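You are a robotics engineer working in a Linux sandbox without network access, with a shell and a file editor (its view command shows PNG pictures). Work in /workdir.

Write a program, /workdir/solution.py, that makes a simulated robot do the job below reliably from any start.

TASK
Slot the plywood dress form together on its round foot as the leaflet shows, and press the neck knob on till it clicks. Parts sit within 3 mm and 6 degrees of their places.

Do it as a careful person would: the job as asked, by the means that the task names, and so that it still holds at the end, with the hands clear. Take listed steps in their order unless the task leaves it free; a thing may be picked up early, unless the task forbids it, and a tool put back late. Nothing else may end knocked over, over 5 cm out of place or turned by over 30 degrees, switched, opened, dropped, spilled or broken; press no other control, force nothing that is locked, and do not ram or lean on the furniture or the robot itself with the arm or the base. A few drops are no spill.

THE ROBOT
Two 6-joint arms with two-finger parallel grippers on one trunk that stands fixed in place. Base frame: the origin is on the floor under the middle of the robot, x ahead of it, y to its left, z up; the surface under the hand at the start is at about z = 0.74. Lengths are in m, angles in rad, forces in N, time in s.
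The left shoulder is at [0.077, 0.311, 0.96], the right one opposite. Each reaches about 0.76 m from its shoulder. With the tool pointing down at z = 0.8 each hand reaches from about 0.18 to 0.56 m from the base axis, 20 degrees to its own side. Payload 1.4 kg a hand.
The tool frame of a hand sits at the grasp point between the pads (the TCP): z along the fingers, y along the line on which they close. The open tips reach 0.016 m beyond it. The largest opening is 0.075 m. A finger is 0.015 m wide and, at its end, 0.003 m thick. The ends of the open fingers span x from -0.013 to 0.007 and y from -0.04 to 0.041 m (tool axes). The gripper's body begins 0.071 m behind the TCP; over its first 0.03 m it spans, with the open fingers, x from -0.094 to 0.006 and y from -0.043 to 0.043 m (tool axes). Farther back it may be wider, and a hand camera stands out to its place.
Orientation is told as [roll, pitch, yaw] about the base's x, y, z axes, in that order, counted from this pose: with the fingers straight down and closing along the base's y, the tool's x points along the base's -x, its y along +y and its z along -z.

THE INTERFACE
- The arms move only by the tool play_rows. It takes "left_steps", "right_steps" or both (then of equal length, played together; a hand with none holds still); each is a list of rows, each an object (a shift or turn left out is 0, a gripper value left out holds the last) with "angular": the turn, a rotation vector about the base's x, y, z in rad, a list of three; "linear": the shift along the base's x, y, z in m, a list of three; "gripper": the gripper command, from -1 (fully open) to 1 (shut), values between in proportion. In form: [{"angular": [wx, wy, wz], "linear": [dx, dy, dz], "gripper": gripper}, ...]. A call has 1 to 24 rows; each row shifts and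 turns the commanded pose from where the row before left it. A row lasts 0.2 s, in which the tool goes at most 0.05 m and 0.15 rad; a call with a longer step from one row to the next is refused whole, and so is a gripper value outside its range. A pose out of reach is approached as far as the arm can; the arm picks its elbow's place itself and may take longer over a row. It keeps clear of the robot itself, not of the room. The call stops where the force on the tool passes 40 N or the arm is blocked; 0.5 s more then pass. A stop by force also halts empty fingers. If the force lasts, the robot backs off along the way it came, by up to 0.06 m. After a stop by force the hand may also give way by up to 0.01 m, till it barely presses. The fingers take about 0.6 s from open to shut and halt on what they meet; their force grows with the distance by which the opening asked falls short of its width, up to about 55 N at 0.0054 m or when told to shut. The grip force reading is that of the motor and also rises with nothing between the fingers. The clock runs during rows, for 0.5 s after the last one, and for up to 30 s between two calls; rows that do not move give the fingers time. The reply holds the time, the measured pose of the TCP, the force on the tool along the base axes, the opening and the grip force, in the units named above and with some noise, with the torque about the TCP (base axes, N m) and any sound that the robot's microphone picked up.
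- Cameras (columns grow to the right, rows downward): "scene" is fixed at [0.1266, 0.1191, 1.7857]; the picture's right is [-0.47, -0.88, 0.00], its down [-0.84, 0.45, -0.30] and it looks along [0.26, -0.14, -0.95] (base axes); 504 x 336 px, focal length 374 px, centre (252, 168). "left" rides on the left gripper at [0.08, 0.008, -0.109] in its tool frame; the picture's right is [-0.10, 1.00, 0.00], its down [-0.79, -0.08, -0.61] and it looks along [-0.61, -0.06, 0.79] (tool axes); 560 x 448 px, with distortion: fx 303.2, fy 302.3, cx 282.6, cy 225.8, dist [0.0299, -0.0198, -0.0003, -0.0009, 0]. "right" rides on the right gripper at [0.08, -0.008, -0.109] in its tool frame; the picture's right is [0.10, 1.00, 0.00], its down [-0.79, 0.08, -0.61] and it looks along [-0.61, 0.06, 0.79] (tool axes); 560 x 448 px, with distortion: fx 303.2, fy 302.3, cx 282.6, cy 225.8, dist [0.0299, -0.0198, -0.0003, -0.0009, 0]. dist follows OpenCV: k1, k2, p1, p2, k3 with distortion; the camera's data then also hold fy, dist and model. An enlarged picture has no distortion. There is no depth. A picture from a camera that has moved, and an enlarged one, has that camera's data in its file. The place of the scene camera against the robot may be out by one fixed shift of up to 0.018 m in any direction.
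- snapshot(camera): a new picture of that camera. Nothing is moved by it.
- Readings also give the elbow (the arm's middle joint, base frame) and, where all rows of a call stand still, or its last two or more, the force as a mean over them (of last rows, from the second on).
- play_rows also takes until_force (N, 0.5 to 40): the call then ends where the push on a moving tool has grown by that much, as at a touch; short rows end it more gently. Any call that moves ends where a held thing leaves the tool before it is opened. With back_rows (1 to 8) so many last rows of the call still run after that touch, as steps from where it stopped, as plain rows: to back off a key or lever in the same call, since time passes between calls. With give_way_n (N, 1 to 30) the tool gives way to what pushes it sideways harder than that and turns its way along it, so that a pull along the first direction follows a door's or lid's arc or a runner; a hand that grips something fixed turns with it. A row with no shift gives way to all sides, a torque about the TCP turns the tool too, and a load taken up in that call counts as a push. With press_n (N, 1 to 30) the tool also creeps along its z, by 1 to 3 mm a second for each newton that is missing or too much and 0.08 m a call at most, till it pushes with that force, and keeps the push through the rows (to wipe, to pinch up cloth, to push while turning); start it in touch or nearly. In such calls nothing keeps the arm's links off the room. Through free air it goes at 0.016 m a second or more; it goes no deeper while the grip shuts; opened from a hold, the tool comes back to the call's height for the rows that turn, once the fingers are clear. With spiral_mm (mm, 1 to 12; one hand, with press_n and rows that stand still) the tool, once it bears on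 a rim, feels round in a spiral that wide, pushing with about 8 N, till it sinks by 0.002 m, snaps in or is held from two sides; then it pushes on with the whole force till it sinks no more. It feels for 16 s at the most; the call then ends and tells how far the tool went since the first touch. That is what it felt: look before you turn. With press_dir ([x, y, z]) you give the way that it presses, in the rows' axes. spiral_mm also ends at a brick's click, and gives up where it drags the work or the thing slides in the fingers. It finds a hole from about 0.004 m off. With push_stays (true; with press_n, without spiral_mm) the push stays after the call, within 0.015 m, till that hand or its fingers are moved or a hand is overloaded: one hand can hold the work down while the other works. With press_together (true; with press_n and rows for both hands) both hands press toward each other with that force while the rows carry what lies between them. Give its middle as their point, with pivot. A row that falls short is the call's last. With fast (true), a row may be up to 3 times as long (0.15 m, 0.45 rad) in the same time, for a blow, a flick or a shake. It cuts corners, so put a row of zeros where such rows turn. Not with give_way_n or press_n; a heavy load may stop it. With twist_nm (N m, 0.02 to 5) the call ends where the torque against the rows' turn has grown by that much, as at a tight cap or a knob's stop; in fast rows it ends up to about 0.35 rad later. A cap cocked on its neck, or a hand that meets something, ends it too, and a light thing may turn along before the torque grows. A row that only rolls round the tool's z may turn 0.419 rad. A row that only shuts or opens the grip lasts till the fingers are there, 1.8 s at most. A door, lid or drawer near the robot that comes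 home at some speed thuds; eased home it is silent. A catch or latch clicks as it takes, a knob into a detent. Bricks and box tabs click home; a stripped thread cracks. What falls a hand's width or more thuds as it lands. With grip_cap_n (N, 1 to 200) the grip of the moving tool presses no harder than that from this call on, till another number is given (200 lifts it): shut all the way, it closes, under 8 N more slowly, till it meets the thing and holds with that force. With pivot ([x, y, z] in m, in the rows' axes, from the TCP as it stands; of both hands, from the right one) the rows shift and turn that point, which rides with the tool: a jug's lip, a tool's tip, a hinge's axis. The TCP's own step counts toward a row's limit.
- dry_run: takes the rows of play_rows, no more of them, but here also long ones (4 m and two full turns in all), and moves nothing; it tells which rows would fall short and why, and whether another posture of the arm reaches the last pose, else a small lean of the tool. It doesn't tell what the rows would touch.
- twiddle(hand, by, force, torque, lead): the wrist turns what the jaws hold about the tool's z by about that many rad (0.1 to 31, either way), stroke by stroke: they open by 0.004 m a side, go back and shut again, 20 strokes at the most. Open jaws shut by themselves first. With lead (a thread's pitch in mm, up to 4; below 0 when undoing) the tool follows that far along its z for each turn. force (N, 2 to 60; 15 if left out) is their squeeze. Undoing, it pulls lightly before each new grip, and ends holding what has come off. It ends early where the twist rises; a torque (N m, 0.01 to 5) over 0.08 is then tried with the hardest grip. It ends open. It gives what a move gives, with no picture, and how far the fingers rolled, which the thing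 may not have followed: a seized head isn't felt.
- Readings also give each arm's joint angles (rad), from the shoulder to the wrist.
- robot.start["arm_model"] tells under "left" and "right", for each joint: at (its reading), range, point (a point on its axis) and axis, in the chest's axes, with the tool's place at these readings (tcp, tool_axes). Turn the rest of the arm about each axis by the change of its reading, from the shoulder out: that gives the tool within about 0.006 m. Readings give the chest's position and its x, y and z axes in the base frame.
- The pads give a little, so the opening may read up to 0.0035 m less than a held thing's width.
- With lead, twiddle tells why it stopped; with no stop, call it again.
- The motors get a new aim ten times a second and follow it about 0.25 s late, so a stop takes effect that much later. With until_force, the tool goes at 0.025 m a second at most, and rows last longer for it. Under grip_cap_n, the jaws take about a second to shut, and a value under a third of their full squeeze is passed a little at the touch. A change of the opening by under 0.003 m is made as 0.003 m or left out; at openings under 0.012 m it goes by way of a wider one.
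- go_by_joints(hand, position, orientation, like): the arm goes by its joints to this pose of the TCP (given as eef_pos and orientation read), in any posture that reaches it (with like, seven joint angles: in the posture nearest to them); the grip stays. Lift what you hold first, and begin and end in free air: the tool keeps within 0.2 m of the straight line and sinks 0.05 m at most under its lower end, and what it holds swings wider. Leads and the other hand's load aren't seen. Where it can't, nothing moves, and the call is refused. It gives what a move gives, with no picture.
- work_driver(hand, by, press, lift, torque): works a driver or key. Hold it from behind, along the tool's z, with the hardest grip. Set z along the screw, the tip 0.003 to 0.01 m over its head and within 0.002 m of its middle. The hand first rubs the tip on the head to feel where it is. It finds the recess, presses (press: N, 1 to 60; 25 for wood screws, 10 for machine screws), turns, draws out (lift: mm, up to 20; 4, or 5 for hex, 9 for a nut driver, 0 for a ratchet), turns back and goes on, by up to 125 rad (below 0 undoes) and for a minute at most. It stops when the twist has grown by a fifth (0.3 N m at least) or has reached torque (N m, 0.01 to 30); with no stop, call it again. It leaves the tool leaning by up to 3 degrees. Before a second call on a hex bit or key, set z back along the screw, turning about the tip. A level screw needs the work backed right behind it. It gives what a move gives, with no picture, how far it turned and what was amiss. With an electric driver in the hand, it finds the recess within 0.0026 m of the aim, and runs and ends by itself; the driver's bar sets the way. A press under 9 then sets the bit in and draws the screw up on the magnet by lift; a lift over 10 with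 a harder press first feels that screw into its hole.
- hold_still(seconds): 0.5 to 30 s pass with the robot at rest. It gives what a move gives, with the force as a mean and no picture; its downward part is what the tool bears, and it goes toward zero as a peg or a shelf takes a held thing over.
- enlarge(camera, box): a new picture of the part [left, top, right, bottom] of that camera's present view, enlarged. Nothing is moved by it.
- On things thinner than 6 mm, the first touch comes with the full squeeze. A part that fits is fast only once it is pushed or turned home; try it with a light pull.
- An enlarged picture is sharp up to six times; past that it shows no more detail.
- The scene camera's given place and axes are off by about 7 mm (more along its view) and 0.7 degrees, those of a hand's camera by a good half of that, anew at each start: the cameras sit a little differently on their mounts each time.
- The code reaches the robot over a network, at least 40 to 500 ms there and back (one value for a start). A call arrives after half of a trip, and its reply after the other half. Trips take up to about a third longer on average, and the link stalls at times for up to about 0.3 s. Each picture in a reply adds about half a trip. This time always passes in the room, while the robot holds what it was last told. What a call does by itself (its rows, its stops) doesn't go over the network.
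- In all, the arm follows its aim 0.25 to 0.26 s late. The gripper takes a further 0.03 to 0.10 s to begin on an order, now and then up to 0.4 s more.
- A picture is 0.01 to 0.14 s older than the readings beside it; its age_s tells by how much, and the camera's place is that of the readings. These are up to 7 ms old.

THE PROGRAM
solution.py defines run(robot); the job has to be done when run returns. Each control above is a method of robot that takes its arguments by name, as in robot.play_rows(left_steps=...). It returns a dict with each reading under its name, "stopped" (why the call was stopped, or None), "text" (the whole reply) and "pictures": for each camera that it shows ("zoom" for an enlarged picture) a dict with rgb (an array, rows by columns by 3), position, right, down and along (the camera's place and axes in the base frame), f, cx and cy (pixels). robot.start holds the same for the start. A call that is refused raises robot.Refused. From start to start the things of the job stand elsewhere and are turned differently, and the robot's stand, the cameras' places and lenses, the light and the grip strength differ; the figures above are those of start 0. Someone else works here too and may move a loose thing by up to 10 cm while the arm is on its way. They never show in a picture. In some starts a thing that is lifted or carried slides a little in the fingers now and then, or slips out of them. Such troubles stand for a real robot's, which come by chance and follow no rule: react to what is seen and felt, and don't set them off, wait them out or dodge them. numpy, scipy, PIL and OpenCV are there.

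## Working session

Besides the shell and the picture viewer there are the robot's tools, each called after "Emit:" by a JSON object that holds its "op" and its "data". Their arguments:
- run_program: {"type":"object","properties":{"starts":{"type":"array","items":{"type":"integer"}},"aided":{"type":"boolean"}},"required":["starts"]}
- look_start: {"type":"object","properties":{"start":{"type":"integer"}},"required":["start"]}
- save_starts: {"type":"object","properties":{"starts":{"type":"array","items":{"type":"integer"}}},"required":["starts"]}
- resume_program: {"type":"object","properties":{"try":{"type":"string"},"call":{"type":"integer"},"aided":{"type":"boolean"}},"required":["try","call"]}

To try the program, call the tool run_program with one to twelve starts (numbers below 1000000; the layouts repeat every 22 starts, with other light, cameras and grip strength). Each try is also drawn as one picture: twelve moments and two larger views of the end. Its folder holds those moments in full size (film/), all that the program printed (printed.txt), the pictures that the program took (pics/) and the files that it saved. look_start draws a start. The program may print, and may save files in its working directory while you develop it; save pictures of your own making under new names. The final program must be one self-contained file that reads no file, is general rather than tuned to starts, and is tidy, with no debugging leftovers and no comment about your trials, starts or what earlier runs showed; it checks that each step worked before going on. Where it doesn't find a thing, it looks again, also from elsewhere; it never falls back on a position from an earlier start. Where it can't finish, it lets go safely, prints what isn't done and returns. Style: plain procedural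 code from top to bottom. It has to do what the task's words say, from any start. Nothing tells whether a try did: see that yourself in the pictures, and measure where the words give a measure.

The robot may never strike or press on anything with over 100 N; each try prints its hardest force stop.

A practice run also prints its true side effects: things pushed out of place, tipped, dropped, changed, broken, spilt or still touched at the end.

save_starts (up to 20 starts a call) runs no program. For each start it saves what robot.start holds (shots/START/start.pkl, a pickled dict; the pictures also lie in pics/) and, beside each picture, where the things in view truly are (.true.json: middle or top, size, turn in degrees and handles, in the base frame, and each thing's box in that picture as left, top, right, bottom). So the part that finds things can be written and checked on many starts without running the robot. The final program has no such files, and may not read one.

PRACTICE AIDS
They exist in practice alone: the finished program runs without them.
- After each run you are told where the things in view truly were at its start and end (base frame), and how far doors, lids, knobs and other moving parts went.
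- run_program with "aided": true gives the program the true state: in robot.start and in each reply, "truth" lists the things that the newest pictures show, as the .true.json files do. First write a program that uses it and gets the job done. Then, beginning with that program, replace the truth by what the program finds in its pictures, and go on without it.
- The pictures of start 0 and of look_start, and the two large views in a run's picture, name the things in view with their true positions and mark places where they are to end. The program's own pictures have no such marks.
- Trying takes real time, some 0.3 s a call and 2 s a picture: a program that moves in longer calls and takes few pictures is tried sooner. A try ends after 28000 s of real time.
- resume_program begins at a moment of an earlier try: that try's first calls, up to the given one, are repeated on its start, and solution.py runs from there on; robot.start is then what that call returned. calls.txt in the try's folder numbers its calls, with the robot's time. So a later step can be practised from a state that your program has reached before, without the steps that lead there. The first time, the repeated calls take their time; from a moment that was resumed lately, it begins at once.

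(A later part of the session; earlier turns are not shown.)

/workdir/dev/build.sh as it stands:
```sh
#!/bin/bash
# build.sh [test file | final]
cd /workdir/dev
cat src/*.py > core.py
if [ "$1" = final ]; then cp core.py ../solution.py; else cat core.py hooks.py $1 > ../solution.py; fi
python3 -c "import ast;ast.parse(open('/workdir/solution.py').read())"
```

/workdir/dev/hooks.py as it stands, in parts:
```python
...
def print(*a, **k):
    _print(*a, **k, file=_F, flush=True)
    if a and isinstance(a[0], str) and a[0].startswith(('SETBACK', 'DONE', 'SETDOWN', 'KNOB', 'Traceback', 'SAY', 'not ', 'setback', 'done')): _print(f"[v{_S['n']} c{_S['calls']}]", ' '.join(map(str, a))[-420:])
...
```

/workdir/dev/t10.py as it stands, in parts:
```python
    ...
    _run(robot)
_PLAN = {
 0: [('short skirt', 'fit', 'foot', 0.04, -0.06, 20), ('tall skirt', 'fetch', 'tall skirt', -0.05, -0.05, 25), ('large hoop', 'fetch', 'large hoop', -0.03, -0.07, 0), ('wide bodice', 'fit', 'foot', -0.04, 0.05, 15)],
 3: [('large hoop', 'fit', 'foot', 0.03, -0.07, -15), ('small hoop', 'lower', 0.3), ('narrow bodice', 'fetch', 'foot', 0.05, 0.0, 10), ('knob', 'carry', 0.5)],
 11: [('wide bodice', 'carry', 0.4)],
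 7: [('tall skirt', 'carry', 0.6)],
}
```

```bash
cd /workdir/dev; cat src/g_finding.py src/h_grips.py
```

```text
# ---------------------------------------------------------------- finding things

# Spots that together show the part of the table within reach.
SPOTS = [np.array([x, y, TABLE + 0.02]) for x in (0.54, 0.38) for y in (0.05, 0.3, -0.2, -0.42)]


def rests(name, disorder):
    """The ways a thing may lie: as it was laid out (disorder 0), fallen flat (1) or leaning anyhow (2).

    Each is its axes, the height of what it lies on, its leeway in degrees and mm, and whether it stands in its rail.
    """
    yaws = [turn(Z, angle) for angle in range(0, 360, 15)]
    if name == 'foot':
        return [(R, 0, 0.05, 0.3, False) for R in yaws[:6]]
    if name in BOARDS:
        return [(turn(Z, angle), 0, 0.05, 0.3, False) for angle in range(0, 180, 10)]
    if name == 'knob':
        tipped = [R @ turn(Y, tilt) for tilt in (90, 138) for R in yaws] + [R @ turn(Y, 22) for R in yaws[::3]]
        return [(R, 4, 8, 5, False) for R in [np.eye(3), turn(Y, 180)] + tipped]
    if name in HOOPS:
        leaning = [(R @ turn(X, tilt), 4, 8, 8, False) for R in yaws for tilt in (20, 40, 60, 80)]
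        return ([(np.eye(3), 16, 0.3, 0.5, False)], [(np.eye(3), 8, 8, 8, False)], leaning)[disorder]
    faces = [np.eye(3), turn(Z, 180)][:1 + (name == 'narrow bodice')]
    racked = [(R @ F, 8, 1, 0.5, True) for R in yaws[:12] for F in faces]
    flat = [(R @ turn(X, 90) @ F, 5, 10, 8, False) for R in yaws for F in faces]
    leaning = [(R @ turn(X, tilt) @ turn(Y, roll) @ F, 4, 10, 8, False)
               for R in yaws for tilt in (5, 35, 62) for roll in range(0, 360, 20) for F in faces]
    return (racked, flat, leaning)[disorder]


def guesses_on_table(world, view, name, disorder=0):
    """For each way of lying, the place in the view where colour and outline fit best; the best ones first."""
    into, colour = inverse(where(world, view['camera'])), likeness(view, SHAPES[name]['colour'])
    step, found = max(0.0025, radius_of(name) / 10), []
    grid = np.mgrid[0.26:0.71:step, -0.6:0.6:step, 0:1].reshape(3, -1).T
    for other in things(world):
        distance = np.linalg.norm((grid - middle(world, other))[:, :2], axis=1)
        if other in BOARDS.get(name, ()):
            grid = grid[distance < 0.13]
        elif other != name and other not in BOARDS:
            grid = grid[distance > 0.4 * radius_of(other)]
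    spots = apply(into, grid + Z * (TABLE + 0.014))
    reach = 2 * int(0.5 * radius_of(name) * view['f'] / np.median(np.abs(spots[:, 2]))) + 9
    coloured = look_up(cv2.dilate(colour, np.ones((reach, reach))), project(view, spots)) > 0.6
    grid = grid[in_picture(view, spots, -20) & coloured]
    if name == 'knob':
        grid = grid[in_sight(view, apply(into, grid + Z * (TABLE + 0.018)), screens(world, view['camera'], name))]
    for axes, floor, lean, rise, racked in rests(name, disorder) if len(grid) else ():
        centre = grid.mean(0)
        T = lying(name, axes, centre + Z * (TABLE + floor * MM))
        edges, skin = facing(name, into @ T, racked)
        if len(skin) < 5:
            continue
        shifts = ((grid - centre) @ into[:3, :3].T)[:, None].astype(np.float32)
        probes = apply(into @ T, thinned(skin, 13)[:, :3]).astype(np.float32)
        hues = look_up(colour, project(view, probes + shifts)).mean(1)
        keep, edges = np.nonzero(hues > 0.4)[0], thinned(edges, 70)
        if len(keep):
            blur = max(1.5, 0.7 * step * view['f'] / (into @ T)[2, 3])
            marks = np.minimum(hues[keep], 0.8) * nearness(view, apply(into @ T, edges[:, :3]) + shifts[keep],
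                                                           edge_normals(into @ T, edges, shifts[keep])[1], blur)
            found.append((marks.max(), shifted(T, grid[keep[marks.argmax()]] - centre), lean, rise, racked))
    found.sort(key=lambda entry: -entry[0])
    return [entry[1:] for entry in found if entry[0] > 0.3]


def guesses_on_form(world, name):
    """Poses in and above a part's seat, each with its leeway; a hoop may also hang aslant."""
    seats = seats_for(world, name)[:2 if name in ('short skirt', 'narrow bodice') else 1]
    slants = [np.eye(3)] + [turn(Z, angle) @ turn(X, 22) for angle in range(0, 360, 60) if name in HOOPS]
    return [(seat @ pose(slant, Z * height), 2 + 5 * (height > 0), 2 + 6 * (height > 0), False)
            for seat in seats for slant in slants for height in np.arange(0, hover_of(name), 0.015)]


def find_in(world, view, name, guesses, least_share, least_mark):
    """Try guesses of a thing's pose against a view and take in the best; true if it was there."""
    camera, matches = view['camera'], []
    into, others = inverse(where(world, camera)), screens(world, camera, name)
    for T, lean, rise, racked in guesses:
        centre, play = apply(T, middle_of(name)), 1.5 + radius_of(name) / 12 / MM
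        match = measure(view, name, into @ T, about(T, centre, (lean + 2.5, lean + 2.5, 8, play, play, rise + 4)),
                        racked, others)
        mark = match['support'] * min(1, match['colour'] / 0.7)
        if mark > least_mark and match['share'] > least_share and match['skin'] > 10:
            matches.append((mark, match, T, about(T, centre, (lean, lean, 30, 50, 50, rise)), racked))
    if not matches:
        return False
    _, match, T, covariance, racked = max(matches, key=lambda entry: entry[0])
    put(world, name, T, None, covariance)
    absorb(world, camera, name, match['pose'], match['noise'])
    (world['racked'].add if racked else world['racked'].discard)(name)
    return True


def find(world, view, name, disorder=0):
    """Search the table in a view for a thing; how the small knob lies is told from an enlarged picture."""
    guesses, tried = guesses_on_table(world, view, name, disorder), []
    if name != 'knob':
        return find_in(world, view, name, guesses[:4 + 4 * disorder], 0.5 if name in BOARDS else 0.65,
                       0.8 if disorder else 0.7)
    for spot in (apply(guess[0], middle_of(name)) for guess in guesses):
        if len(tried) < 3 and all(np.linalg.norm(spot - other) > 0.02 for other in tried):
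            tried.append(spot)
            close = take_view(world, view['camera'].split()[0], star(spot, 0.035))
            if find_in(world, close, name, guesses_on_table(world, close, name)[:12], 0.75, 0.8):
                return True
    return False


def form(world):
    return ['foot', *world['seated']]


def find_form(world, view, stood):
    """Search a view for the foot with all that sits on it, around where it stood; true if most of it was there."""
    camera, guesses = view['camera'], []
    grid = np.mgrid[-0.12:0.121:0.004, -0.12:0.121:0.004, 0:1].reshape(3, -1).T
    shifts = (grid @ where(world, camera)[:3, :3])[:, None]
    for angle in range(-90, 90, 10):
        world['local']['foot'], marks = swivel(stood[:3, 3], angle) @ stood, -abs(angle) / 3000
        for name in form(world):
            T = relative(world, camera, name)[0]
            edges = thinned(visible(view, name, T, False, screens(world, camera, name))[0], 50)
            if len(edges):
                near = nearness(view, apply(T, edges[:, :3]) + shifts, edge_normals(T, edges, shifts)[1], 3)
                marks = marks + near / len(form(world))
        guesses.append((np.max(marks), shifted(where(world, 'foot'), grid[np.argmax(marks)])))
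    for _, T in sorted(guesses, key=lambda guess: -guess[0])[:3]:
        put(world, 'foot', T, None, about(T, T[:3, 3], (0.05, 0.05, 5, 5, 5, 0.5)))
        if sum(observe(world, view, name) for name in form(world)) > 0.6 * len(form(world)):
            return True
    world['local']['foot'] = stood
    return False


def forget(world, name):
    world['last_seen'][name] = middle(world, name)
    del world['local'][name]


def view_spot(world, source, spot, radius):
    """A view of the table round a spot, from above."""
    if source in HANDS:
        go_home(world, [other_hand(source)])
        face_spot(world, source, spot, 0.18 + radius, 50, [azimuth(source, spot) / 2])
    view = take_view(world, source, spot + np.r_[np.c_[circle(radius, 12), np.zeros(12)], [(X + Z) * radius * 0.65]])
    for name in things(world):
        observe(world, view, name)
    return view


def free_hands(world, spot):
    """The hands that hold nothing, the nearer one to a spot first."""
    return sorted((hand for hand in HANDS if not held_by(world, hand)), key=lambda hand: -HANDS[hand] * spot[1])


def likely_spot(world, name):
    """Where a thing was last seen, else amid the things that belong with it."""
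    fellows = next((parts for board, parts in BOARDS.items() if name in (board, *parts)), ())
    spots = [middle(world, each) for each in fellows if each in things(world) and each not in world['seated']]
    return world['last_seen'].get(name, np.mean(spots or SPOTS[:1], axis=0))


def table_views(world, near, radius):
    """Views round a spot and then all over the table, with every camera and never twice from the same standpoint."""
    near = np.clip(near, (0.34, -0.5, 0), (0.62, 0.5, TABLE + 0.02))
    for choice, wider in ((0, 0), (-1, 0.05)):
        for spot in [near] + sorted(SPOTS, key=lambda spot: np.linalg.norm(spot - near)):
            spot = spot + RANDOM.normal(0, (0.015, 0.03, 0)) * (1 if spot is not near else 0.4)
            for source in (free_hands(world, spot)[choice * (abs(spot[1]) < 0.25)], 'scene'):
                yield view_spot(world, source, spot, radius + wider)


def find_on_table(world, name, count=None):
    """Search so many views for a thing, starting where it is likely to be; true if it was found."""
    views = islice(table_views(world, likely_spot(world, name), max(0.13, radius_of(name))), count)
    disorders = range(name in HOOPS and name in world['last_seen'], 3 if name in PANELS + HOOPS else 1)
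    return any(find(world, view, name, disorder) for view in views for disorder in disorders)


def survey(world):
    """Look over the table with both hands' cameras, look again for what is missing, and note what the parts rest on."""
    go_home(world)
    order = ('foot', 'tall skirt', 'short skirt', 'wide bodice', 'narrow bodice', *HOOPS, *BOARDS, 'knob')
    for spot in SPOTS:
        missing = [name for name in order if name not in things(world)]
        if set(missing) <= set(BOARDS):
            break
        view = view_spot(world, free_hands(world, spot)[0], spot, 0.18)
        for name in missing:
            if name not in BOARDS or len(set(BOARDS[name]) & set(things(world))) > 1:
                find(world, view, name)
    for name in order:
        if name not in things(world):
            find_on_table(world, name, 2 if name in BOARDS else 8)
    for board, height in zip(BOARDS, (12, 8)):
        loops = [loop + relative(world, board, name)[0][:2, 3] / MM for name in BOARDS[board]
                 if {board, name} <= set(things(world)) for loop in STANDS[name]]
        world['stands'][board] = [slab(loops, 0, height)] if loops else []


def search(world, name):
    """Look for a lost thing on the form, if it was lost there, and then on the table."""
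    last = likely_spot(world, name)
    if name in SEATS and np.linalg.norm((last - middle(world, 'foot'))[:2]) < 0.08:
        for hand in free_hands(world, last):
            spot = seat_of(world, name)[:3, 3] + Z * hover_of(name) / 2
            go_home(world, [other_hand(hand)])
            face_spot(world, hand, spot, 0.3, 30, [azimuth(hand, spot)])
            view = take_view(world, hand, star(spot, 0.1))
            for each in form(world):
                observe(world, view, each)
            if find_in(world, view, name, guesses_on_form(world, name), 0.35, 0.7):
                return
    if not find_on_table(world, name):
        raise Setback(f'the {name} cannot be found')


def search_form(world):
    """Find the foot anew after it was moved."""
    stood = where(world, 'foot')
    world['last_seen']['foot'] = stood[:3, 3]
    if not world['seated']:
        return search(world, 'foot')
    for hand in free_hands(world, stood[:3, 3]):
        spot = stood[:3, 3] + Z * 0.05
        go_home(world, [other_hand(hand)])
        face_spot(world, hand, spot, 0.42, 45, [azimuth(hand, spot)])
        if find_form(world, take_view(world, hand, star(spot, 0.18)), stood):
            return
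    raise Setback('the form cannot be found')


def free_spots(world, hand, radius):
    """Bare spots of the table in front of a hand, the roomiest and handiest first."""
    spots = np.mgrid[0.35:0.52:0.04, -0.3:0.31:0.04, TABLE:1].reshape(3, -1).T
    view = view_spot(world, 'scene', spots.mean(0), 0.32)
    seen = apply(inverse(where(world, 'scene')), spots)
    bare = look_up(view['distances'].min(0), project(view, seen)) * seen[:, 2] / view['f']
    solids = surroundings(world, hand)[0]
    room = np.min([solid_distance(solid, apply(into, spots)) for into, solid, _, _ in solids], axis=0)
    marks = np.minimum(room, radius + 0.07) + np.minimum(bare, radius + 0.02)
    return spots[np.argsort(np.abs(spots[:, 1] - 0.1 * HANDS[hand]) / 10 - marks)]


def wake_up(world):
    """Note each camera's lens and calibrate those on the hands."""
    for source in ('scene', *HANDS):
        picture = world['robot'].start['pictures'][source]
        world['lens'][source] = dict(f=picture['f'], centre=np.array([picture['cx'], picture['cy']]),
                                     size=np.array(picture['rgb'].shape[1::-1]), white=white_of(picture))
        if source in HANDS and not calibrate_camera(world, source, picture):
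            print(f'the {source} camera could not be calibrated')


# ---------------------------------------------------------------- seats and grips

# In the leaflet's order: what each part sits on, how high and turned how far, and the heights above
# that seat at which it is lined up anew because another pair of edges is about to meet.
SEATS = {
    'short skirt': ('foot', -12, 0, (16, 6, 0)),
    'tall skirt': ('short skirt', 0, 90, (106, 85, 61, 38, 16, 0)),
    'large hoop': ('tall skirt', 28, 0, (103, 28, 9, 0)),
    'middle hoop': ('tall skirt', 54, 0, (77, 26, 9, 0)),
    'small hoop': ('tall skirt', 78, 0, (53, 24, 9, 0)),
    'wide bodice': ('tall skirt', 102, 90, (28, 16, 0)),
    'narrow bodice': ('wide bodice', 24, 90, (68, 44, 28, 0)),
    'knob': ('wide bodice', 76, 0, (16, 2)),
}
# The point between the pads as its distance from the part's axis and its height, and the width there.
HOLDS = {'short skirt': (0, 68, 58), 'tall skirt': (0, 117, 26), 'wide bodice': (0, 86.5, 16),
         'narrow bodice': (0, 63, 16), 'large hoop': (47.8, 3, 12), 'middle hoop': (36.8, 3, 12),
         'small hoop': (0, 3, 64), 'knob': (0, 11, 26)}
# Further heights and widths at which a panel can be taken out of an awkward place.
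SPARE_HOLDS = {'short skirt': ((6, 44), (93, 32)), 'tall skirt': ((6, 44), (68, 58)),
               'wide bodice': ((8, 25), (51, 43)), 'narrow bodice': ((3, 27), (48, 24))}
HOVER = 0.010
PITCHES = range(-100, 101, 5)


def symmetry(name):
    """The least turn about its own axis that leaves a part as good as it was."""
    return 180 if name in PANELS else 90 if name == 'foot' else 0.01


def variants(name, T):
    step = max(symmetry(name), 10)
    return [T @ pose(turn(Z, angle)) for angle in np.arange(0, 360, step)]


def nearest_variant(name, T, near):
    """The pose T turned about its axis, as far as the part's symmetry allows, toward another."""
    R = T[:3, :3].T @ near[:3, :3]
    angle = np.degrees(np.arctan2(R[1, 0] - R[0, 1], R[0, 0] + R[1, 1]))
    return T @ pose(turn(Z, angle - wrapped(angle, symmetry(name))))


def seat_of(world, name):
    base, height, angle, _ = SEATS[name]
    below = where(world, base) if base == 'foot' or base in world['seated'] else seat_of(world, base)
    seat = below @ pose(turn(Z, angle), Z * height * MM)
    return nearest_variant('foot', seat, where(world, name)) if base == 'foot' and name in things(world) else seat


def seats_for(world, name):
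    return variants('foot' if SEATS[name][0] == 'foot' else name, seat_of(world, name))


def hover_of(name):
    return SEATS[name][3][0] * MM + HOVER


def open_for(width):
    return min(WIDEST, (width + 22) * MM)


def grip_at(point, axes):
    return pose(axes, point - axes @ PAD)


def grips(name, pitches):
    """Poses of the tool in a part's frame, by pitch and side; the fingers close across the part's axis."""
    radius, height, _ = HOLDS[name]
    return {(pitch, side): grip_at(np.array([side, 0, height]) * MM, tool_axes(90, pitch))
            for pitch in pitches for side in {radius, -radius}}


def spare_grips(name):
    """For each width, grips that only serve to move a panel: across it at other heights, and on its faces."""
    slants = [(pitch, side) for pitch in range(-180, 180, 10) for side in (1, -1)]
    points, found = SHAPES[name]['edges'][:, :3] - middle_of(name), {4: {}}
    for height, width in SPARE_HOLDS[name]:
        found[width] = {(pitch, side): grip_at(Z * height * MM, tool_axes(90 * side, pitch)) for pitch, side in slants}
    for pitch, side in slants:
        axes = tool_axes(90 + 90 * side, pitch)
        entry = (points @ axes[:, 2])[np.abs(points @ axes[:, 0]) < 0.006].min()
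        found[4][pitch, side] = grip_at(middle_of(name) + axes[:, 2] * (entry + 0.009), axes)
    return found


def off_the_floor(name, T, G, balls):
    """The tool's pose for a grip on a part, raised till the fingertips just reach the floor if the part lies on one."""
    floor = apply(T, SHAPES[name]['edges'][:, :3])[:, 2].min()
    depth = floor - apply(T @ G, balls[balls[:, 2] > 0, :3])[:, 2].min()
    return shifted(T @ G, Z * np.clip(depth, 0, 7 * MM) * (floor < TABLE + 0.012))


def ease(world, hand, around, balls, T, lift):
    """From 0 to 1, how well a hand can be at this pose and on the way straight up from it."""
    margin = min(joints_for(world, hand, shifted(T, Z * height))[1] for height in (0, lift))
    if margin < 0.004:
        return 0
    gap = min(clearance(around, balls, shifted(T, Z * height)) for height in (0.005, 0.015, 0.03, lift))
    reach, room = np.tanh(margin / 0.02), np.tanh(max(gap, 0) / 0.004)
    return 0.8 * min(reach, room) + 0.2 * reach * room


def ways_to_hold(world, name, poses, choice, opening, lift, hands=HANDS):
    """For each hand and grip, the easiest way of holding the part at one of these poses: its ease and the tool's pose.

    The fingers must pass between the blocks under a hoop; only upright ones hold a flat skirt by its slanted edges.
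    """
    ways, balls = {}, gripper_balls(opening)
    on_blocks = name in HOOPS and name not in world['last_seen'] and abs(poses[0][2, 3] - TABLE - 0.017) < 0.005
    blocks = wrapped(heading_of(where(world, 'hoop board')[:3, 0]), 90) if 'hoop board' in things(world) else 0
    flattest = -0.95 if name == 'short skirt' and abs(poses[0][2, 1]) > 0.98 else 0.3
    for hand in hands:
        around = surroundings(world, hand, [name])
        for key, G in choice.items():
            tools = [off_the_floor(name, T, G, balls) for T in poses
                     if (T @ G)[2, 2] < flattest and abs((T @ G)[2, 1]) < 0.5 and arm_joints(hand, T @ G)[1] > -0.01]
            tools = [T for T in tools if not on_blocks or abs(wrapped(heading_of(T[:3, 1]) - 90 - blocks, 180)) < 12]
            marks = [ease(world, hand, around, balls, T, lift) * (1 - abs(T[2, 1])) for T in tools]
            if max(marks, default=0) > 0.1:
                ways[hand, key] = max(marks), tools[np.argmax(marks)]
    return ways


def ways_to_take(world, name, pitches, T=None):
    poses = variants(name, where(world, name) if T is None else T)
    return ways_to_hold(world, name, poses, grips(name, pitches), open_for(HOLDS[name][2]), 0.04)


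def ways_to_seat(world, name, seats, pitches, hands=HANDS):
    return ways_to_hold(world, name, seats, grips(name, pitches), (HOLDS[name][2] + 2) * MM, hover_of(name), hands)


def best_way(taking, seating, whim=0):
    """The way of taking a part that serves best at its seat too, and a mark from 0 to 1 for it."""
    marks = {way: (0.9 * min(taking[way][0], seating[way][0]) + 0.1 * max(taking[way][0], seating[way][0]))
             / (1 + abs(way[1][0] - 42) / 80) for way in taking if way in seating}
    way = max(marks, key=lambda way: marks[way] + whim * RANDOM.random(), default=None)
    return way, marks.get(way, 0)


def whim(world):
    """How much chance has a say in a choice: the more, the oftener the present part has gone wrong."""
    return min(0.1 * world['setbacks'].count(len(world['seated'])), 0.4)


def built_up_to(world, name):
    """A copy of the world in which all parts before this one sit in their seats."""
    built = dict(world, local=dict(world['local']), parent=dict(world['parent']), seated=list(world['seated']))
    for each in list(SEATS)[len(world['seated']):list(SEATS).index(name)]:
        base, height, angle, _ = SEATS[each]
        built['local'][each], built['parent'][each] = pose(turn(Z, angle), Z * height * MM), base
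        built['seated'].append(each)
    return built


def prospect(world, name, T, seating):
    """From 0 to 1, how well a part that lies at this pose can be taken and seated."""
    crowding = np.clip(np.linalg.norm((T - where(world, 'foot'))[:2, 3]) / 0.05 - 2, 0.2, 1)
    return crowding * best_way(ways_to_take(world, name, {key[0] for _, key in seating}, T), seating)[1]


def askew(name, axes):
    """How many degrees a part with these axes is from lying so that it can be taken well."""
    tilt = np.degrees(np.arccos(np.clip(axes[2, 1 if name in PANELS else 2], -1, 1)))
    return min(tilt, abs(tilt - (90 if name == 'knob' else 180)))


def lying(name, axes, spot):
    """The pose of a part with these axes that lies on a spot."""
    return pose(axes, spot - axes @ middle_of(name) * [1, 1, 0] - Z * (SHAPES[name]['edges'][:, :3] @ axes[2]).min())
```

```bash
cd /workdir/dev; cat src/i_handling.py; cat hooks.py
```

```text
# ---------------------------------------------------------------- handling

def tool_for(world, hand, name, T):
    """The tool's pose that brings the part it holds to this pose."""
    return T @ inverse(relative(world, hand, name)[0])


def take(world, hand, name, tool, width):
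    """Come down on a part under the hand's own camera and shut the fingers on it."""
    G = inverse(where(world, name)) @ tool
    set_fingers(world, hand, open_for(width))
    travel(world, hand, shifted(tool, Z * 0.04))
    for height in (0.02, 0):
        for _ in range(3):
            if name not in look(world, hand, [name], things(world) if height else ()):
                raise Setback(f'the {name} is not where it was')
            goal = shifted(nearest_variant(name, where(world, name), tool @ inverse(G)) @ G, Z * height)
            if np.linalg.norm((goal - where(world, hand))[:2, 3]) < 0.004:
                break
            settle(world, hand, shifted(goal, Z * 0.02), 1.5)
        nudge(world, hand, goal)
    if name not in HOOPS and look(world, hand, [name]):
        goal = nearest_variant(name, where(world, name), tool @ inverse(G)) @ G
    settle(world, hand, goal, 1)
    world['width'], world['goes'] = width, 0
    if not max(1, width - 5) < set_fingers(world, hand, 0) / MM < width + 3:
        set_fingers(world, hand, open_for(width))
        raise Setback(f'the fingers did not close on the {name} as they should')


def lift_clear(world, hand, name, least):
    """Raise a held part by so much, or till it hovers if it is on the form."""
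    _, height, aside, _ = misfit(world, name)
    rise(world, hand, max(least, (hover_of(name) - height * MM) * (aside < 30)))


def pick(world, hand, name, tool, width):
    """Take a part, lift it clear and see how it sits in the fingers."""
    take(world, hand, name, tool, width)
    attach(world, name, hand)
    world['P'] += 1.5 ** 2 * unrest(world, name)
    world['racked'].discard(name)
    lift_clear(world, hand, name, 0.04)
    look(world, hand, [name])


def watch(world, hand, name):
    """Look at a part and the form beneath it with the other hand's camera and with the holder's."""
    above = min(where(world, name)[2, 3], seat_of(world, name)[2, 3] + SEATS[name][3][0] * MM) - 0.06
    sights = [look(world, each, [name, SEATS[name][0]], form(world), above) for each in (other_hand(hand), hand)]
    return any(name in seen and len(seen) > 1 for seen in sights)


def misfit(world, name):
    """A part's seat, its height above it and its distance from the seat's axis in mm, and the angle between them."""
    T = where(world, name)
    seat = nearest_variant(name, seat_of(world, name), T)
    offset = (inverse(seat) @ T)[:3, 3] / MM
    return seat, offset[2], np.hypot(*offset[:2]), apart(seat, T)[1]


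def bring(world, hand, name, seat):
    """Carry a part to hover over its seat, and bring the other hand's camera to watch."""
    top = hover_of(name)
    travel(world, hand, tool_for(world, hand, name, shifted(seat, Z * top)))
    heading = heading_of(where(world, hand)[:3, 1]) - 90
    elevation = (25, 40, 15)[round(10 * whim(world)) % 3]
    face_spot(world, other_hand(hand), seat[:3, 3] + Z * (top / 2 + 0.02), 0.27, elevation,
              [heading + 60 * HANDS[hand], heading + 120 * HANDS[hand]], top)


def lower(world, hand, name):
    """Lower a part into its seat stop by stop; push on where it rubs, draw back and line it up anew where it jams."""
    stops, level, goes, jams = SEATS[name][3], 0, 0, 0
    for _ in range(40):
        if not watch(world, hand, name):
            raise Setback(f'the {name} cannot be seen over the form')
        seat, height, aside, angle = misfit(world, name)
        arrived = not level or height < stops[level] + 2.5
        if arrived and level == len(stops) - 1:
            return
        goes += arrived
        lined_up = (level or goes > 1) and aside < 0.8 and angle < 0.8 or goes > (1 if level else 4)
        if arrived and lined_up:
            level, goes = level + 1, 0
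        goal = tool_for(world, hand, name, seat @ pose(place=Z * (stops[level] - (level == len(stops) - 1)) * MM))
        if arrived and not lined_up:
            if lag(world, hand) > 8:
                slacken(world, hand)
            settle(world, hand, goal, 1 if level else 0.6, relative(world, hand, name)[0][:3, 3])
        elif arrived or lag(world, hand) < 12:
            nudge(world, hand, goal, 0.005, 50)
        elif jams < 3:
            level, goes, jams = level - 1, 0, jams + 1
            slacken(world, hand)
            rise(world, hand, max(stops[level] - height, 5) * MM)
        else:
            break
    raise Setback(f'the {name} would not go into its seat')


def let_go(world, hand, name, parent, lift):
    if lag(world, hand) > 5:
        slacken(world, hand)
    attach(world, name, parent)
    set_fingers(world, hand, (world['width'] + (5 if HOLDS[name][0] else 14)) * MM)
    world['P'] += unrest(world, name)
    rise(world, hand, lift)


def ways_to_lay(world, hand, name, spot):
    """For each heading, the flattest pose in which a hand can easily put its part on a spot, and the tool's pose.

    A panel that is held by its faces is let lean, so that it falls flat.
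    """
    G, around = relative(world, hand, name)[0], surroundings(world, hand)
    balls, lean = gripper_balls(open_for(world['width'])), turn(X, 25 if world['width'] < 5 else 0)
    for heading in range(-120, 121, 20):
        turned = [tool_axes(heading, pitch) @ lean @ G[:3, :3] for pitch in range(-45, 50, 3)]
        for axes in sorted((R for R in turned if askew(name, R) < 75), key=lambda R: askew(name, R)):
            T = lying(name, axes, spot)
            tool = off_the_floor(name, T, inverse(G), balls)
            mark = ease(world, hand, around, balls, tool, 0.04)
            if mark > 0.6:
                yield mark, T, tool
                break


def set_down(world, hand, name):
    """Lay a part on a free spot, turned so that a new grip can bring it to its seat."""
    built, options = built_up_to(world, name), []
    seating = ways_to_seat(built, name, seats_for(built, name), PITCHES[1::2])
    for spot in free_spots(world, hand, radius_of(name))[:16:2]:
        for mark, T, tool in ways_to_lay(world, hand, name, spot):
            slant = askew(name, T)
            outlook = prospect(built, name, T, seating) if slant < 16 else 0
            options.append((outlook + mark / 5 - slant / 100 + whim(world) * RANDOM.random(), tool))
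        if any(mark > 0.7 + whim(world) for mark, _ in options):
            break
    if not options:
        raise Setback(f'there is no way to lay the {name} down')
    tool = max(options, key=lambda option: option[0])[1]
    travel(world, hand, shifted(tool, Z * 0.03))
    nudge(world, hand, shifted(tool, -Z * MM), 0.004, 25)
    let_go(world, hand, name, None, 0.06)
    forget(world, name)
    find(world, take_view(world, hand, star(world['last_seen'][name], radius_of(name) + 0.05)), name, 1)


def best_turn(world, handle):
    """The least turn of the form after which all further panels can be brought to it: angle, hand and tool's pose."""
    pitches, holding, options = range(20, 71, 10), ways_to_take(world, handle, range(30, 61, 10)), []
    anyhow = {(hand, (50, 0)): (1, None) for hand in HANDS}
    taking = {name: ways_to_take(world, name, pitches) or anyhow
              for name in PANELS if name in things(world) and name not in world['seated']}
    for angle in sorted(range(-48, 49, 4), key=abs):
        swing, worst = swivel(where(world, 'foot')[:3, 3], angle), 1
        for name, ways in taking.items():
            seats, hands = [swing @ T for T in seats_for(world, name)], {hand for hand, _ in ways}
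            worst = min(worst, best_way(ways, ways_to_seat(world, name, seats, pitches, hands))[1])
        turners = [(min(mark, 50 * joints_for(world, hand, shifted(swing @ T, Z * 0.04))[1]), hand, T)
                   for (hand, _), (mark, T) in holding.items()]
        mark, hand, tool = max(turners, key=lambda turner: turner[0], default=(-1, None, None))
        toll = 0.15 + abs(angle) / 300 + 0.25 * (abs(world['turned'] + angle) > 28)
        options.append((min(worst, 3 * mark) - toll if angle else worst, angle, hand, tool))
        if options[-1][0] > 0.55:
            break
    return max(options, key=lambda option: option[0])[1:]


def turn_form(world):
    """Turn the foot by its top panel, if the arms cannot serve it as it stands."""
    handle = [name for name in world['seated'] if name in PANELS][-1]
    angle, hand, tool = best_turn(world, handle)
    if not angle:
        return
    take(world, hand, handle, tool, HOLDS[handle][2])
    start, foot = where(world, hand), where(world, 'foot')
    swings = [swivel(foot[:3, 3], part) for part in np.linspace(0, angle, abs(angle) // 2 + 1)]
    play(world, hand, follow([aim_for(world, hand, swing @ start) for swing in swings], 0.01))
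    world['local']['foot'], world['turned'] = swings[-1] @ foot, world['turned'] + angle
    loosen(world, 'foot', (0, 0, 2, 2, 2, 0))
    let_go(world, hand, handle, SEATS[handle][0], 0.04)
    if handle not in look(world, hand, [handle, 'foot'], world['seated']):
        raise Setback('the form is not where it was turned to')
    go_home(world)


def press_knob(world):
    """Grip the knob where it rests on the neck and press it straight down, harder each time, till it clicks."""
    go_home(world)
    ways = ways_to_take(world, 'knob', range(20, 71, 5))
    if not ways:
        raise Setback('there is no grip for pressing the knob')
    hand, grip = max(ways, key=lambda way: ways[way][0] - way[1][0] / 80)
    take(world, hand, 'knob', ways[hand, grip][1], HOLDS['knob'][2])
    for force in (18, 23, 29):
        joints = arm_joints(hand, world['told'][hand])[0]
        aims = [arm_chain(hand, joints + pressing(hand, joints) * part)[2] for part in np.linspace(0, force, 12)]
        heard = str(play(world, hand, follow(aims + aims[::-1], 0.045)).get('heard'))
        if 'snap' in heard or 'click' in heard:
            world['clicked'] = True
            break
    let_go(world, hand, 'knob', SEATS['knob'][0], 0.04)
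    if not world['clicked']:
        raise Setback('the knob did not click')




# ================= dev hooks =================
import pickle as _pk, time as _time, copy as _copy, os as _os, traceback as _tb
np.set_printoptions(precision=2, suppress=True, linewidth=200)
_S = dict(n=0, view=None, im=None, t0=_time.time(), truth=None, calls=0)
_LOG = []; _print = print; _F = open('log.txt', 'w')
def print(*a, **k):
    _print(*a, **k, file=_F, flush=True)
    if a and isinstance(a[0], str) and a[0].startswith(('SETBACK', 'DONE', 'SETDOWN', 'KNOB', 'Traceback', 'SAY', 'not ', 'setback', 'done')): _print(f"[v{_S['n']} c{_S['calls']}]", ' '.join(map(str, a))[-420:])
_TRUE = {'weighted round foot': 'foot', 'short skirt panel': 'short skirt', 'tall skirt panel': 'tall skirt', 'wide bodice panel': 'wide bodice', 'narrow bodice panel': 'narrow bodice', 'large hoop': 'large hoop', 'middle hoop': 'middle hoop', 'small hoop': 'small hoop', 'neck knob': 'knob'}
def _state(world):
    return _copy.deepcopy({k: ({a: b for a, b in v.items() if a not in ('pictures', 'truth', 'arm_model')} if k == 'reply' else v) for k, v in world.items() if k != 'robot'})
def _flush():
    if _S['im'] is not None:
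        im = _S['im'][::-1, ::-1] if _S['view']['camera'] != 'scene' else _S['im']
        im = np.ascontiguousarray(im[:, :, ::-1]); cv2.putText(im, str(_S['n']), (3, 22), 0, 0.8, (0, 0, 255), 2)
        cv2.imwrite(f"v{_S['n']:03d}.jpg", im, [cv2.IMWRITE_JPEG_QUALITY, 90])
_make_view, _take_view, _measure, _observe, _find_in, _play = make_view, take_view, measure, observe, find_in, play
def make_view(picture, camera, white):
    _S['pic'] = picture
    return _make_view(picture, camera, white)
def take_view(world, source, points):
    view = _take_view(world, source, points); _flush()
    _S['n'] += 1; _S['calls'] += 1; _S['view'] = view; _S['im'] = view['rgb'].copy()
    _pk.dump((dict(_state(world), truth=_S['truth']), _S['pic'], source), open(f"w{_S['n']:03d}.pkl", 'wb'))
    print(f"-- view {_S['n']} {source} f={view['f']:.0f} call {_S['calls']} t={_time.time() - _S['t0']:.0f}")
    return view
def measure(view, name, T, covariance, racked, others):
    m = _measure(view, name, T, covariance, racked, others); _S['m'] = m; _S.setdefault('ms', []).append((round(float(m['support']), 2), round(float(m['colour']), 2), round(float(m['share']), 2)))
    return m
def _draw(world, view, name, T, colour):
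    if _S['im'] is None: return
    E = visible(view, name, T, name in world['racked'], screens(world, view['camera'], name))[0]
    for u, v in project(view, apply(T, E[:, :3])): cv2.circle(_S['im'], (int(u * 16), int(v * 16)), 6, colour, -1, cv2.LINE_AA, 4)
_take_in = take_in
def take_in(world, camera, name, match):
    _S['m'] = match; return _take_in(world, camera, name, match)
def observe(world, view, name, doubts=(0.7, 3)):
    _S['ms'] = []; T0 = relative(world, view['camera'], name)[0]; ok = _observe(world, view, name, doubts); m = _S['m']
    if 'pose' in m:
        e = to_twist(inverse(T0) @ m['pose']); _draw(world, view, name, m['pose'], (0, 0, 255) if ok else (255, 0, 0))
        print(f"   {'saw ' if ok else 'MISS'} {name} n{len(_S['ms'])} sup {m['support']:.2f} col {m['colour']:.2f} share {m['share']:.2f} off", np.degrees(e[:3]), e[3:] * 1000)
    return ok
def find_in(world, view, name, *a):
    _S['ms'] = []; t = _time.time(); ok = _find_in(world, view, name, *a)
    if ok: _draw(world, view, name, relative(world, view['camera'], name)[0], (0, 255, 0))
    if ok or _S['ms']: print(f"   {'FOUND' if ok else 'no'} {name}", _S['ms'], f'{_time.time() - t:.1f}s', *([middle(world, name) * 1000, round(np.degrees(np.arccos(where(world, name)[2, 2])))] if ok else []))
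    return ok
_arms_meet = arms_meet
def arms_meet(world, hand, way, sweep):
    r = _arms_meet(world, hand, way, sweep); _S['calls'] += 1
    if 'short' in _S['dry']: print('   DRY', hand, r, _S['dry'][:300].replace('\n', ' | '))
    return r
def play(world, hand, rows, **options):
    r = _play(world, hand, rows, **options); _S['calls'] += (len(rows) + 23) // 24
    s = sum(np.array(x.get('linear', [0, 0, 0.])) for x in rows) * 1000
    print(f"   play {hand} {len(rows)} rows", s, rows[-1].get('gripper', ''), 'at', np.array(r[hand + '_eef_pos']) * 1000, 'F', r[hand + '_contact_force'], 'open', r[hand + '_opening'], f'lag {lag(world, hand):.0f}', r['stopped'] or '', r.get('heard') or '', [l for l in r['text'].split('\n') if 'reach' in l or 'left the' in l] or '')
    if r['stopped'] or 'out of reach' in r['text']: print('SAY', r['stopped'], [l for l in r['text'].split('\n') if 'reach' in l])
    return r
def _report(world):
    for t in world['robot'].start.get('truth', []):
        n = _TRUE.get(t['name'])
        if n in things(world): print('  start truth', n, (middle(world, n) - t['centre']) * 1000, t['tilt'])
    for h in HANDS: print(h, 'joints', np.degrees(world['x'][SLOTS[h + ' joints']]), 'cam', world['x'][SLOTS[h + ' camera']][3:] * 1000, 'base', np.degrees(world['x'][SLOTS[h + ' base']][:3]), world['x'][SLOTS[h + ' base']][3:] * 1000)
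_new_world, _run = new_world, run
class _Proxy:
    def __init__(self, robot): self._r = robot
    def __getattr__(self, k):
        f = getattr(self._r, k)
        if k == 'dry_run':
            def d(**kw):
                r = f(**kw); _S['dry'] = r['text']; return r
            return d
        if k not in ('enlarge', 'snapshot'): return f
        def g(**kw):
            r = f(**kw); _S['truth'] = {_TRUE.get(t['name']): t for t in r.get('truth', [])}; return r
        return g
_watch = watch
def watch(world, hand, name):
    ok = _watch(world, hand, name); t = _S['truth']; base = SEATS[name][0]
    print('LOWER', name, ok, 'h %.1f aside %.2f angle %.2f' % misfit(world, name)[1:], f'lag {lag(world, hand):.1f}')
    if t and name in t and base in t:
        d = np.array(t[name]['centre']) - t[base]['centre']; R = where(world, name)[:3, :3]
        print('   TRUE-ERR (part axes)', (middle(world, name) - middle(world, base) - d) @ R * 1000, 'true rel', d @ R * 1000, 'tilts', t[name]['tilt'], t[base]['tilt'])
    return ok
_pick, _let_go, _turn_form, _lower0 = pick, let_go, turn_form, lower
def pick(world, hand, name, tool, width):
    G = inverse(where(world, name)) @ tool
    print('PLAN', name, hand, 'width', width, 'grip pitch', round(np.degrees(np.arccos(np.clip(-G[2, 2], -1, 1)))), 'heading', round(heading_of(tool[:3, 1]) - 90), 'tool tilt', round(np.degrees(np.arccos(-tool[2, 2]))), 'part tilt', round(np.degrees(np.arccos(np.clip(where(world, name)[2, 2], -1, 1)))))
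    return _pick(world, hand, name, tool, width)
def let_go(world, hand, name, parent, lift):
    if not parent: print('SETDOWN', name, middle(world, name), round(askew(name, where(world, name)[:3, :3])))
    return _let_go(world, hand, name, parent, lift)
def turn_form(world):
    a = world['turned']; _turn_form(world)
    if a != world['turned']: print('SAY turned', world['turned'])
def _resume(robot, run, n=None):
    world = _pk.load(open(f'/workdir/runs/{run}/' + (f'w{n:03d}.pkl' if n else 'wend.pkl'), 'rb'))
    world = world[0] if n else world
    world['robot'] = _Proxy(robot); _S['world'] = world; _S['n'] = 500
    world.setdefault('stands', {}); world.setdefault('width', 0); world.setdefault('goes', 0)
    if 'lens' not in world:
        world['lens'] = {s: dict(f=374. if s == 'scene' else 303.2, centre=np.array((252., 168) if s == 'scene' else (282.6, 225.8)), size=np.array((504, 336) if s == 'scene' else (560, 448)), white=world['white'][s]) for s in world['white']}
    return world
def new_world(robot):
    _S['world'] = _new_world(_Proxy(robot)); return _S['world']
def run(robot):
    try: (_test if '_test' in globals() else _run)(robot)
    except Exception: print(_tb.format_exc())
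    finally: _flush(); _pk.dump(_state(_S['world']), open('wend.pkl', 'wb')); _print('views', _S['n'], 'calls', _S['calls'], 'real', round(_time.time() - _S['t0']), 'sim', _S['world']['reply']['time_s'])
```

```bash
cd /workdir/dev; python3 - <<'E'
s=open('t10.py').read()
i=s.index('_PLAN = {')
s=s[:i]+'''_PLAN = {
 80014: [('short skirt', 'carry', 0.3), ('small hoop', 'carry', 0.6), ('knob', 'carry', 0.4)],
 80015: [('short skirt', 'lift', 0.8), ('narrow bodice', 'carry', 0.5)],
 80016: [('short skirt', 'carry', 0.85), ('wide bodice', 'carry', 0.9)],
 80017: [('tall skirt', 'carry', 0.3), ('knob', 'carry', 0.9)],
 80018: [('tall skirt', 'lift', 0.8), ('small hoop', 'lift', 0.8), ('narrow bodice', 'lift', 0.8)],
 80019: [('tall skirt', 'carry', 0.85), ('middle hoop', 'carry', 0.9)],
 80020: [('short skirt', 'carry', 0.55), ('narrow bodice', 'carry', 0.85)],
 80021: [('tall skirt', 'carry', 0.55), ('large hoop', 'carry', 0.85), ('knob', 'lift', 0.8)],
 80022: [('large hoop', 'lift', 0.8), ('wide bodice', 'lift', 0.8), ('knob', 'carry', 0.65)],
 80023: [('small hoop', 'carry', 0.9), ('wide bodice', 'carry', 0.2), ('narrow bodice', 'carry', 0.2)],
 80024: [('short skirt', 'carry', 0.1), ('tall skirt', 'carry', 0.1)],
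 80025: [('middle hoop', 'carry', 0.3), ('wide bodice', 'carry', 0.65), ('knob', 'carry', 0.2)],
}
'''
open('t10.py','w').write(s)
E
./build.sh t10.py; python3 -c "print([n%22 for n in range(80014,80026)])"
```

```text
[0, 1, 2, 3, 4, 5, 6, 7, 8, 9, 10, 11]
```

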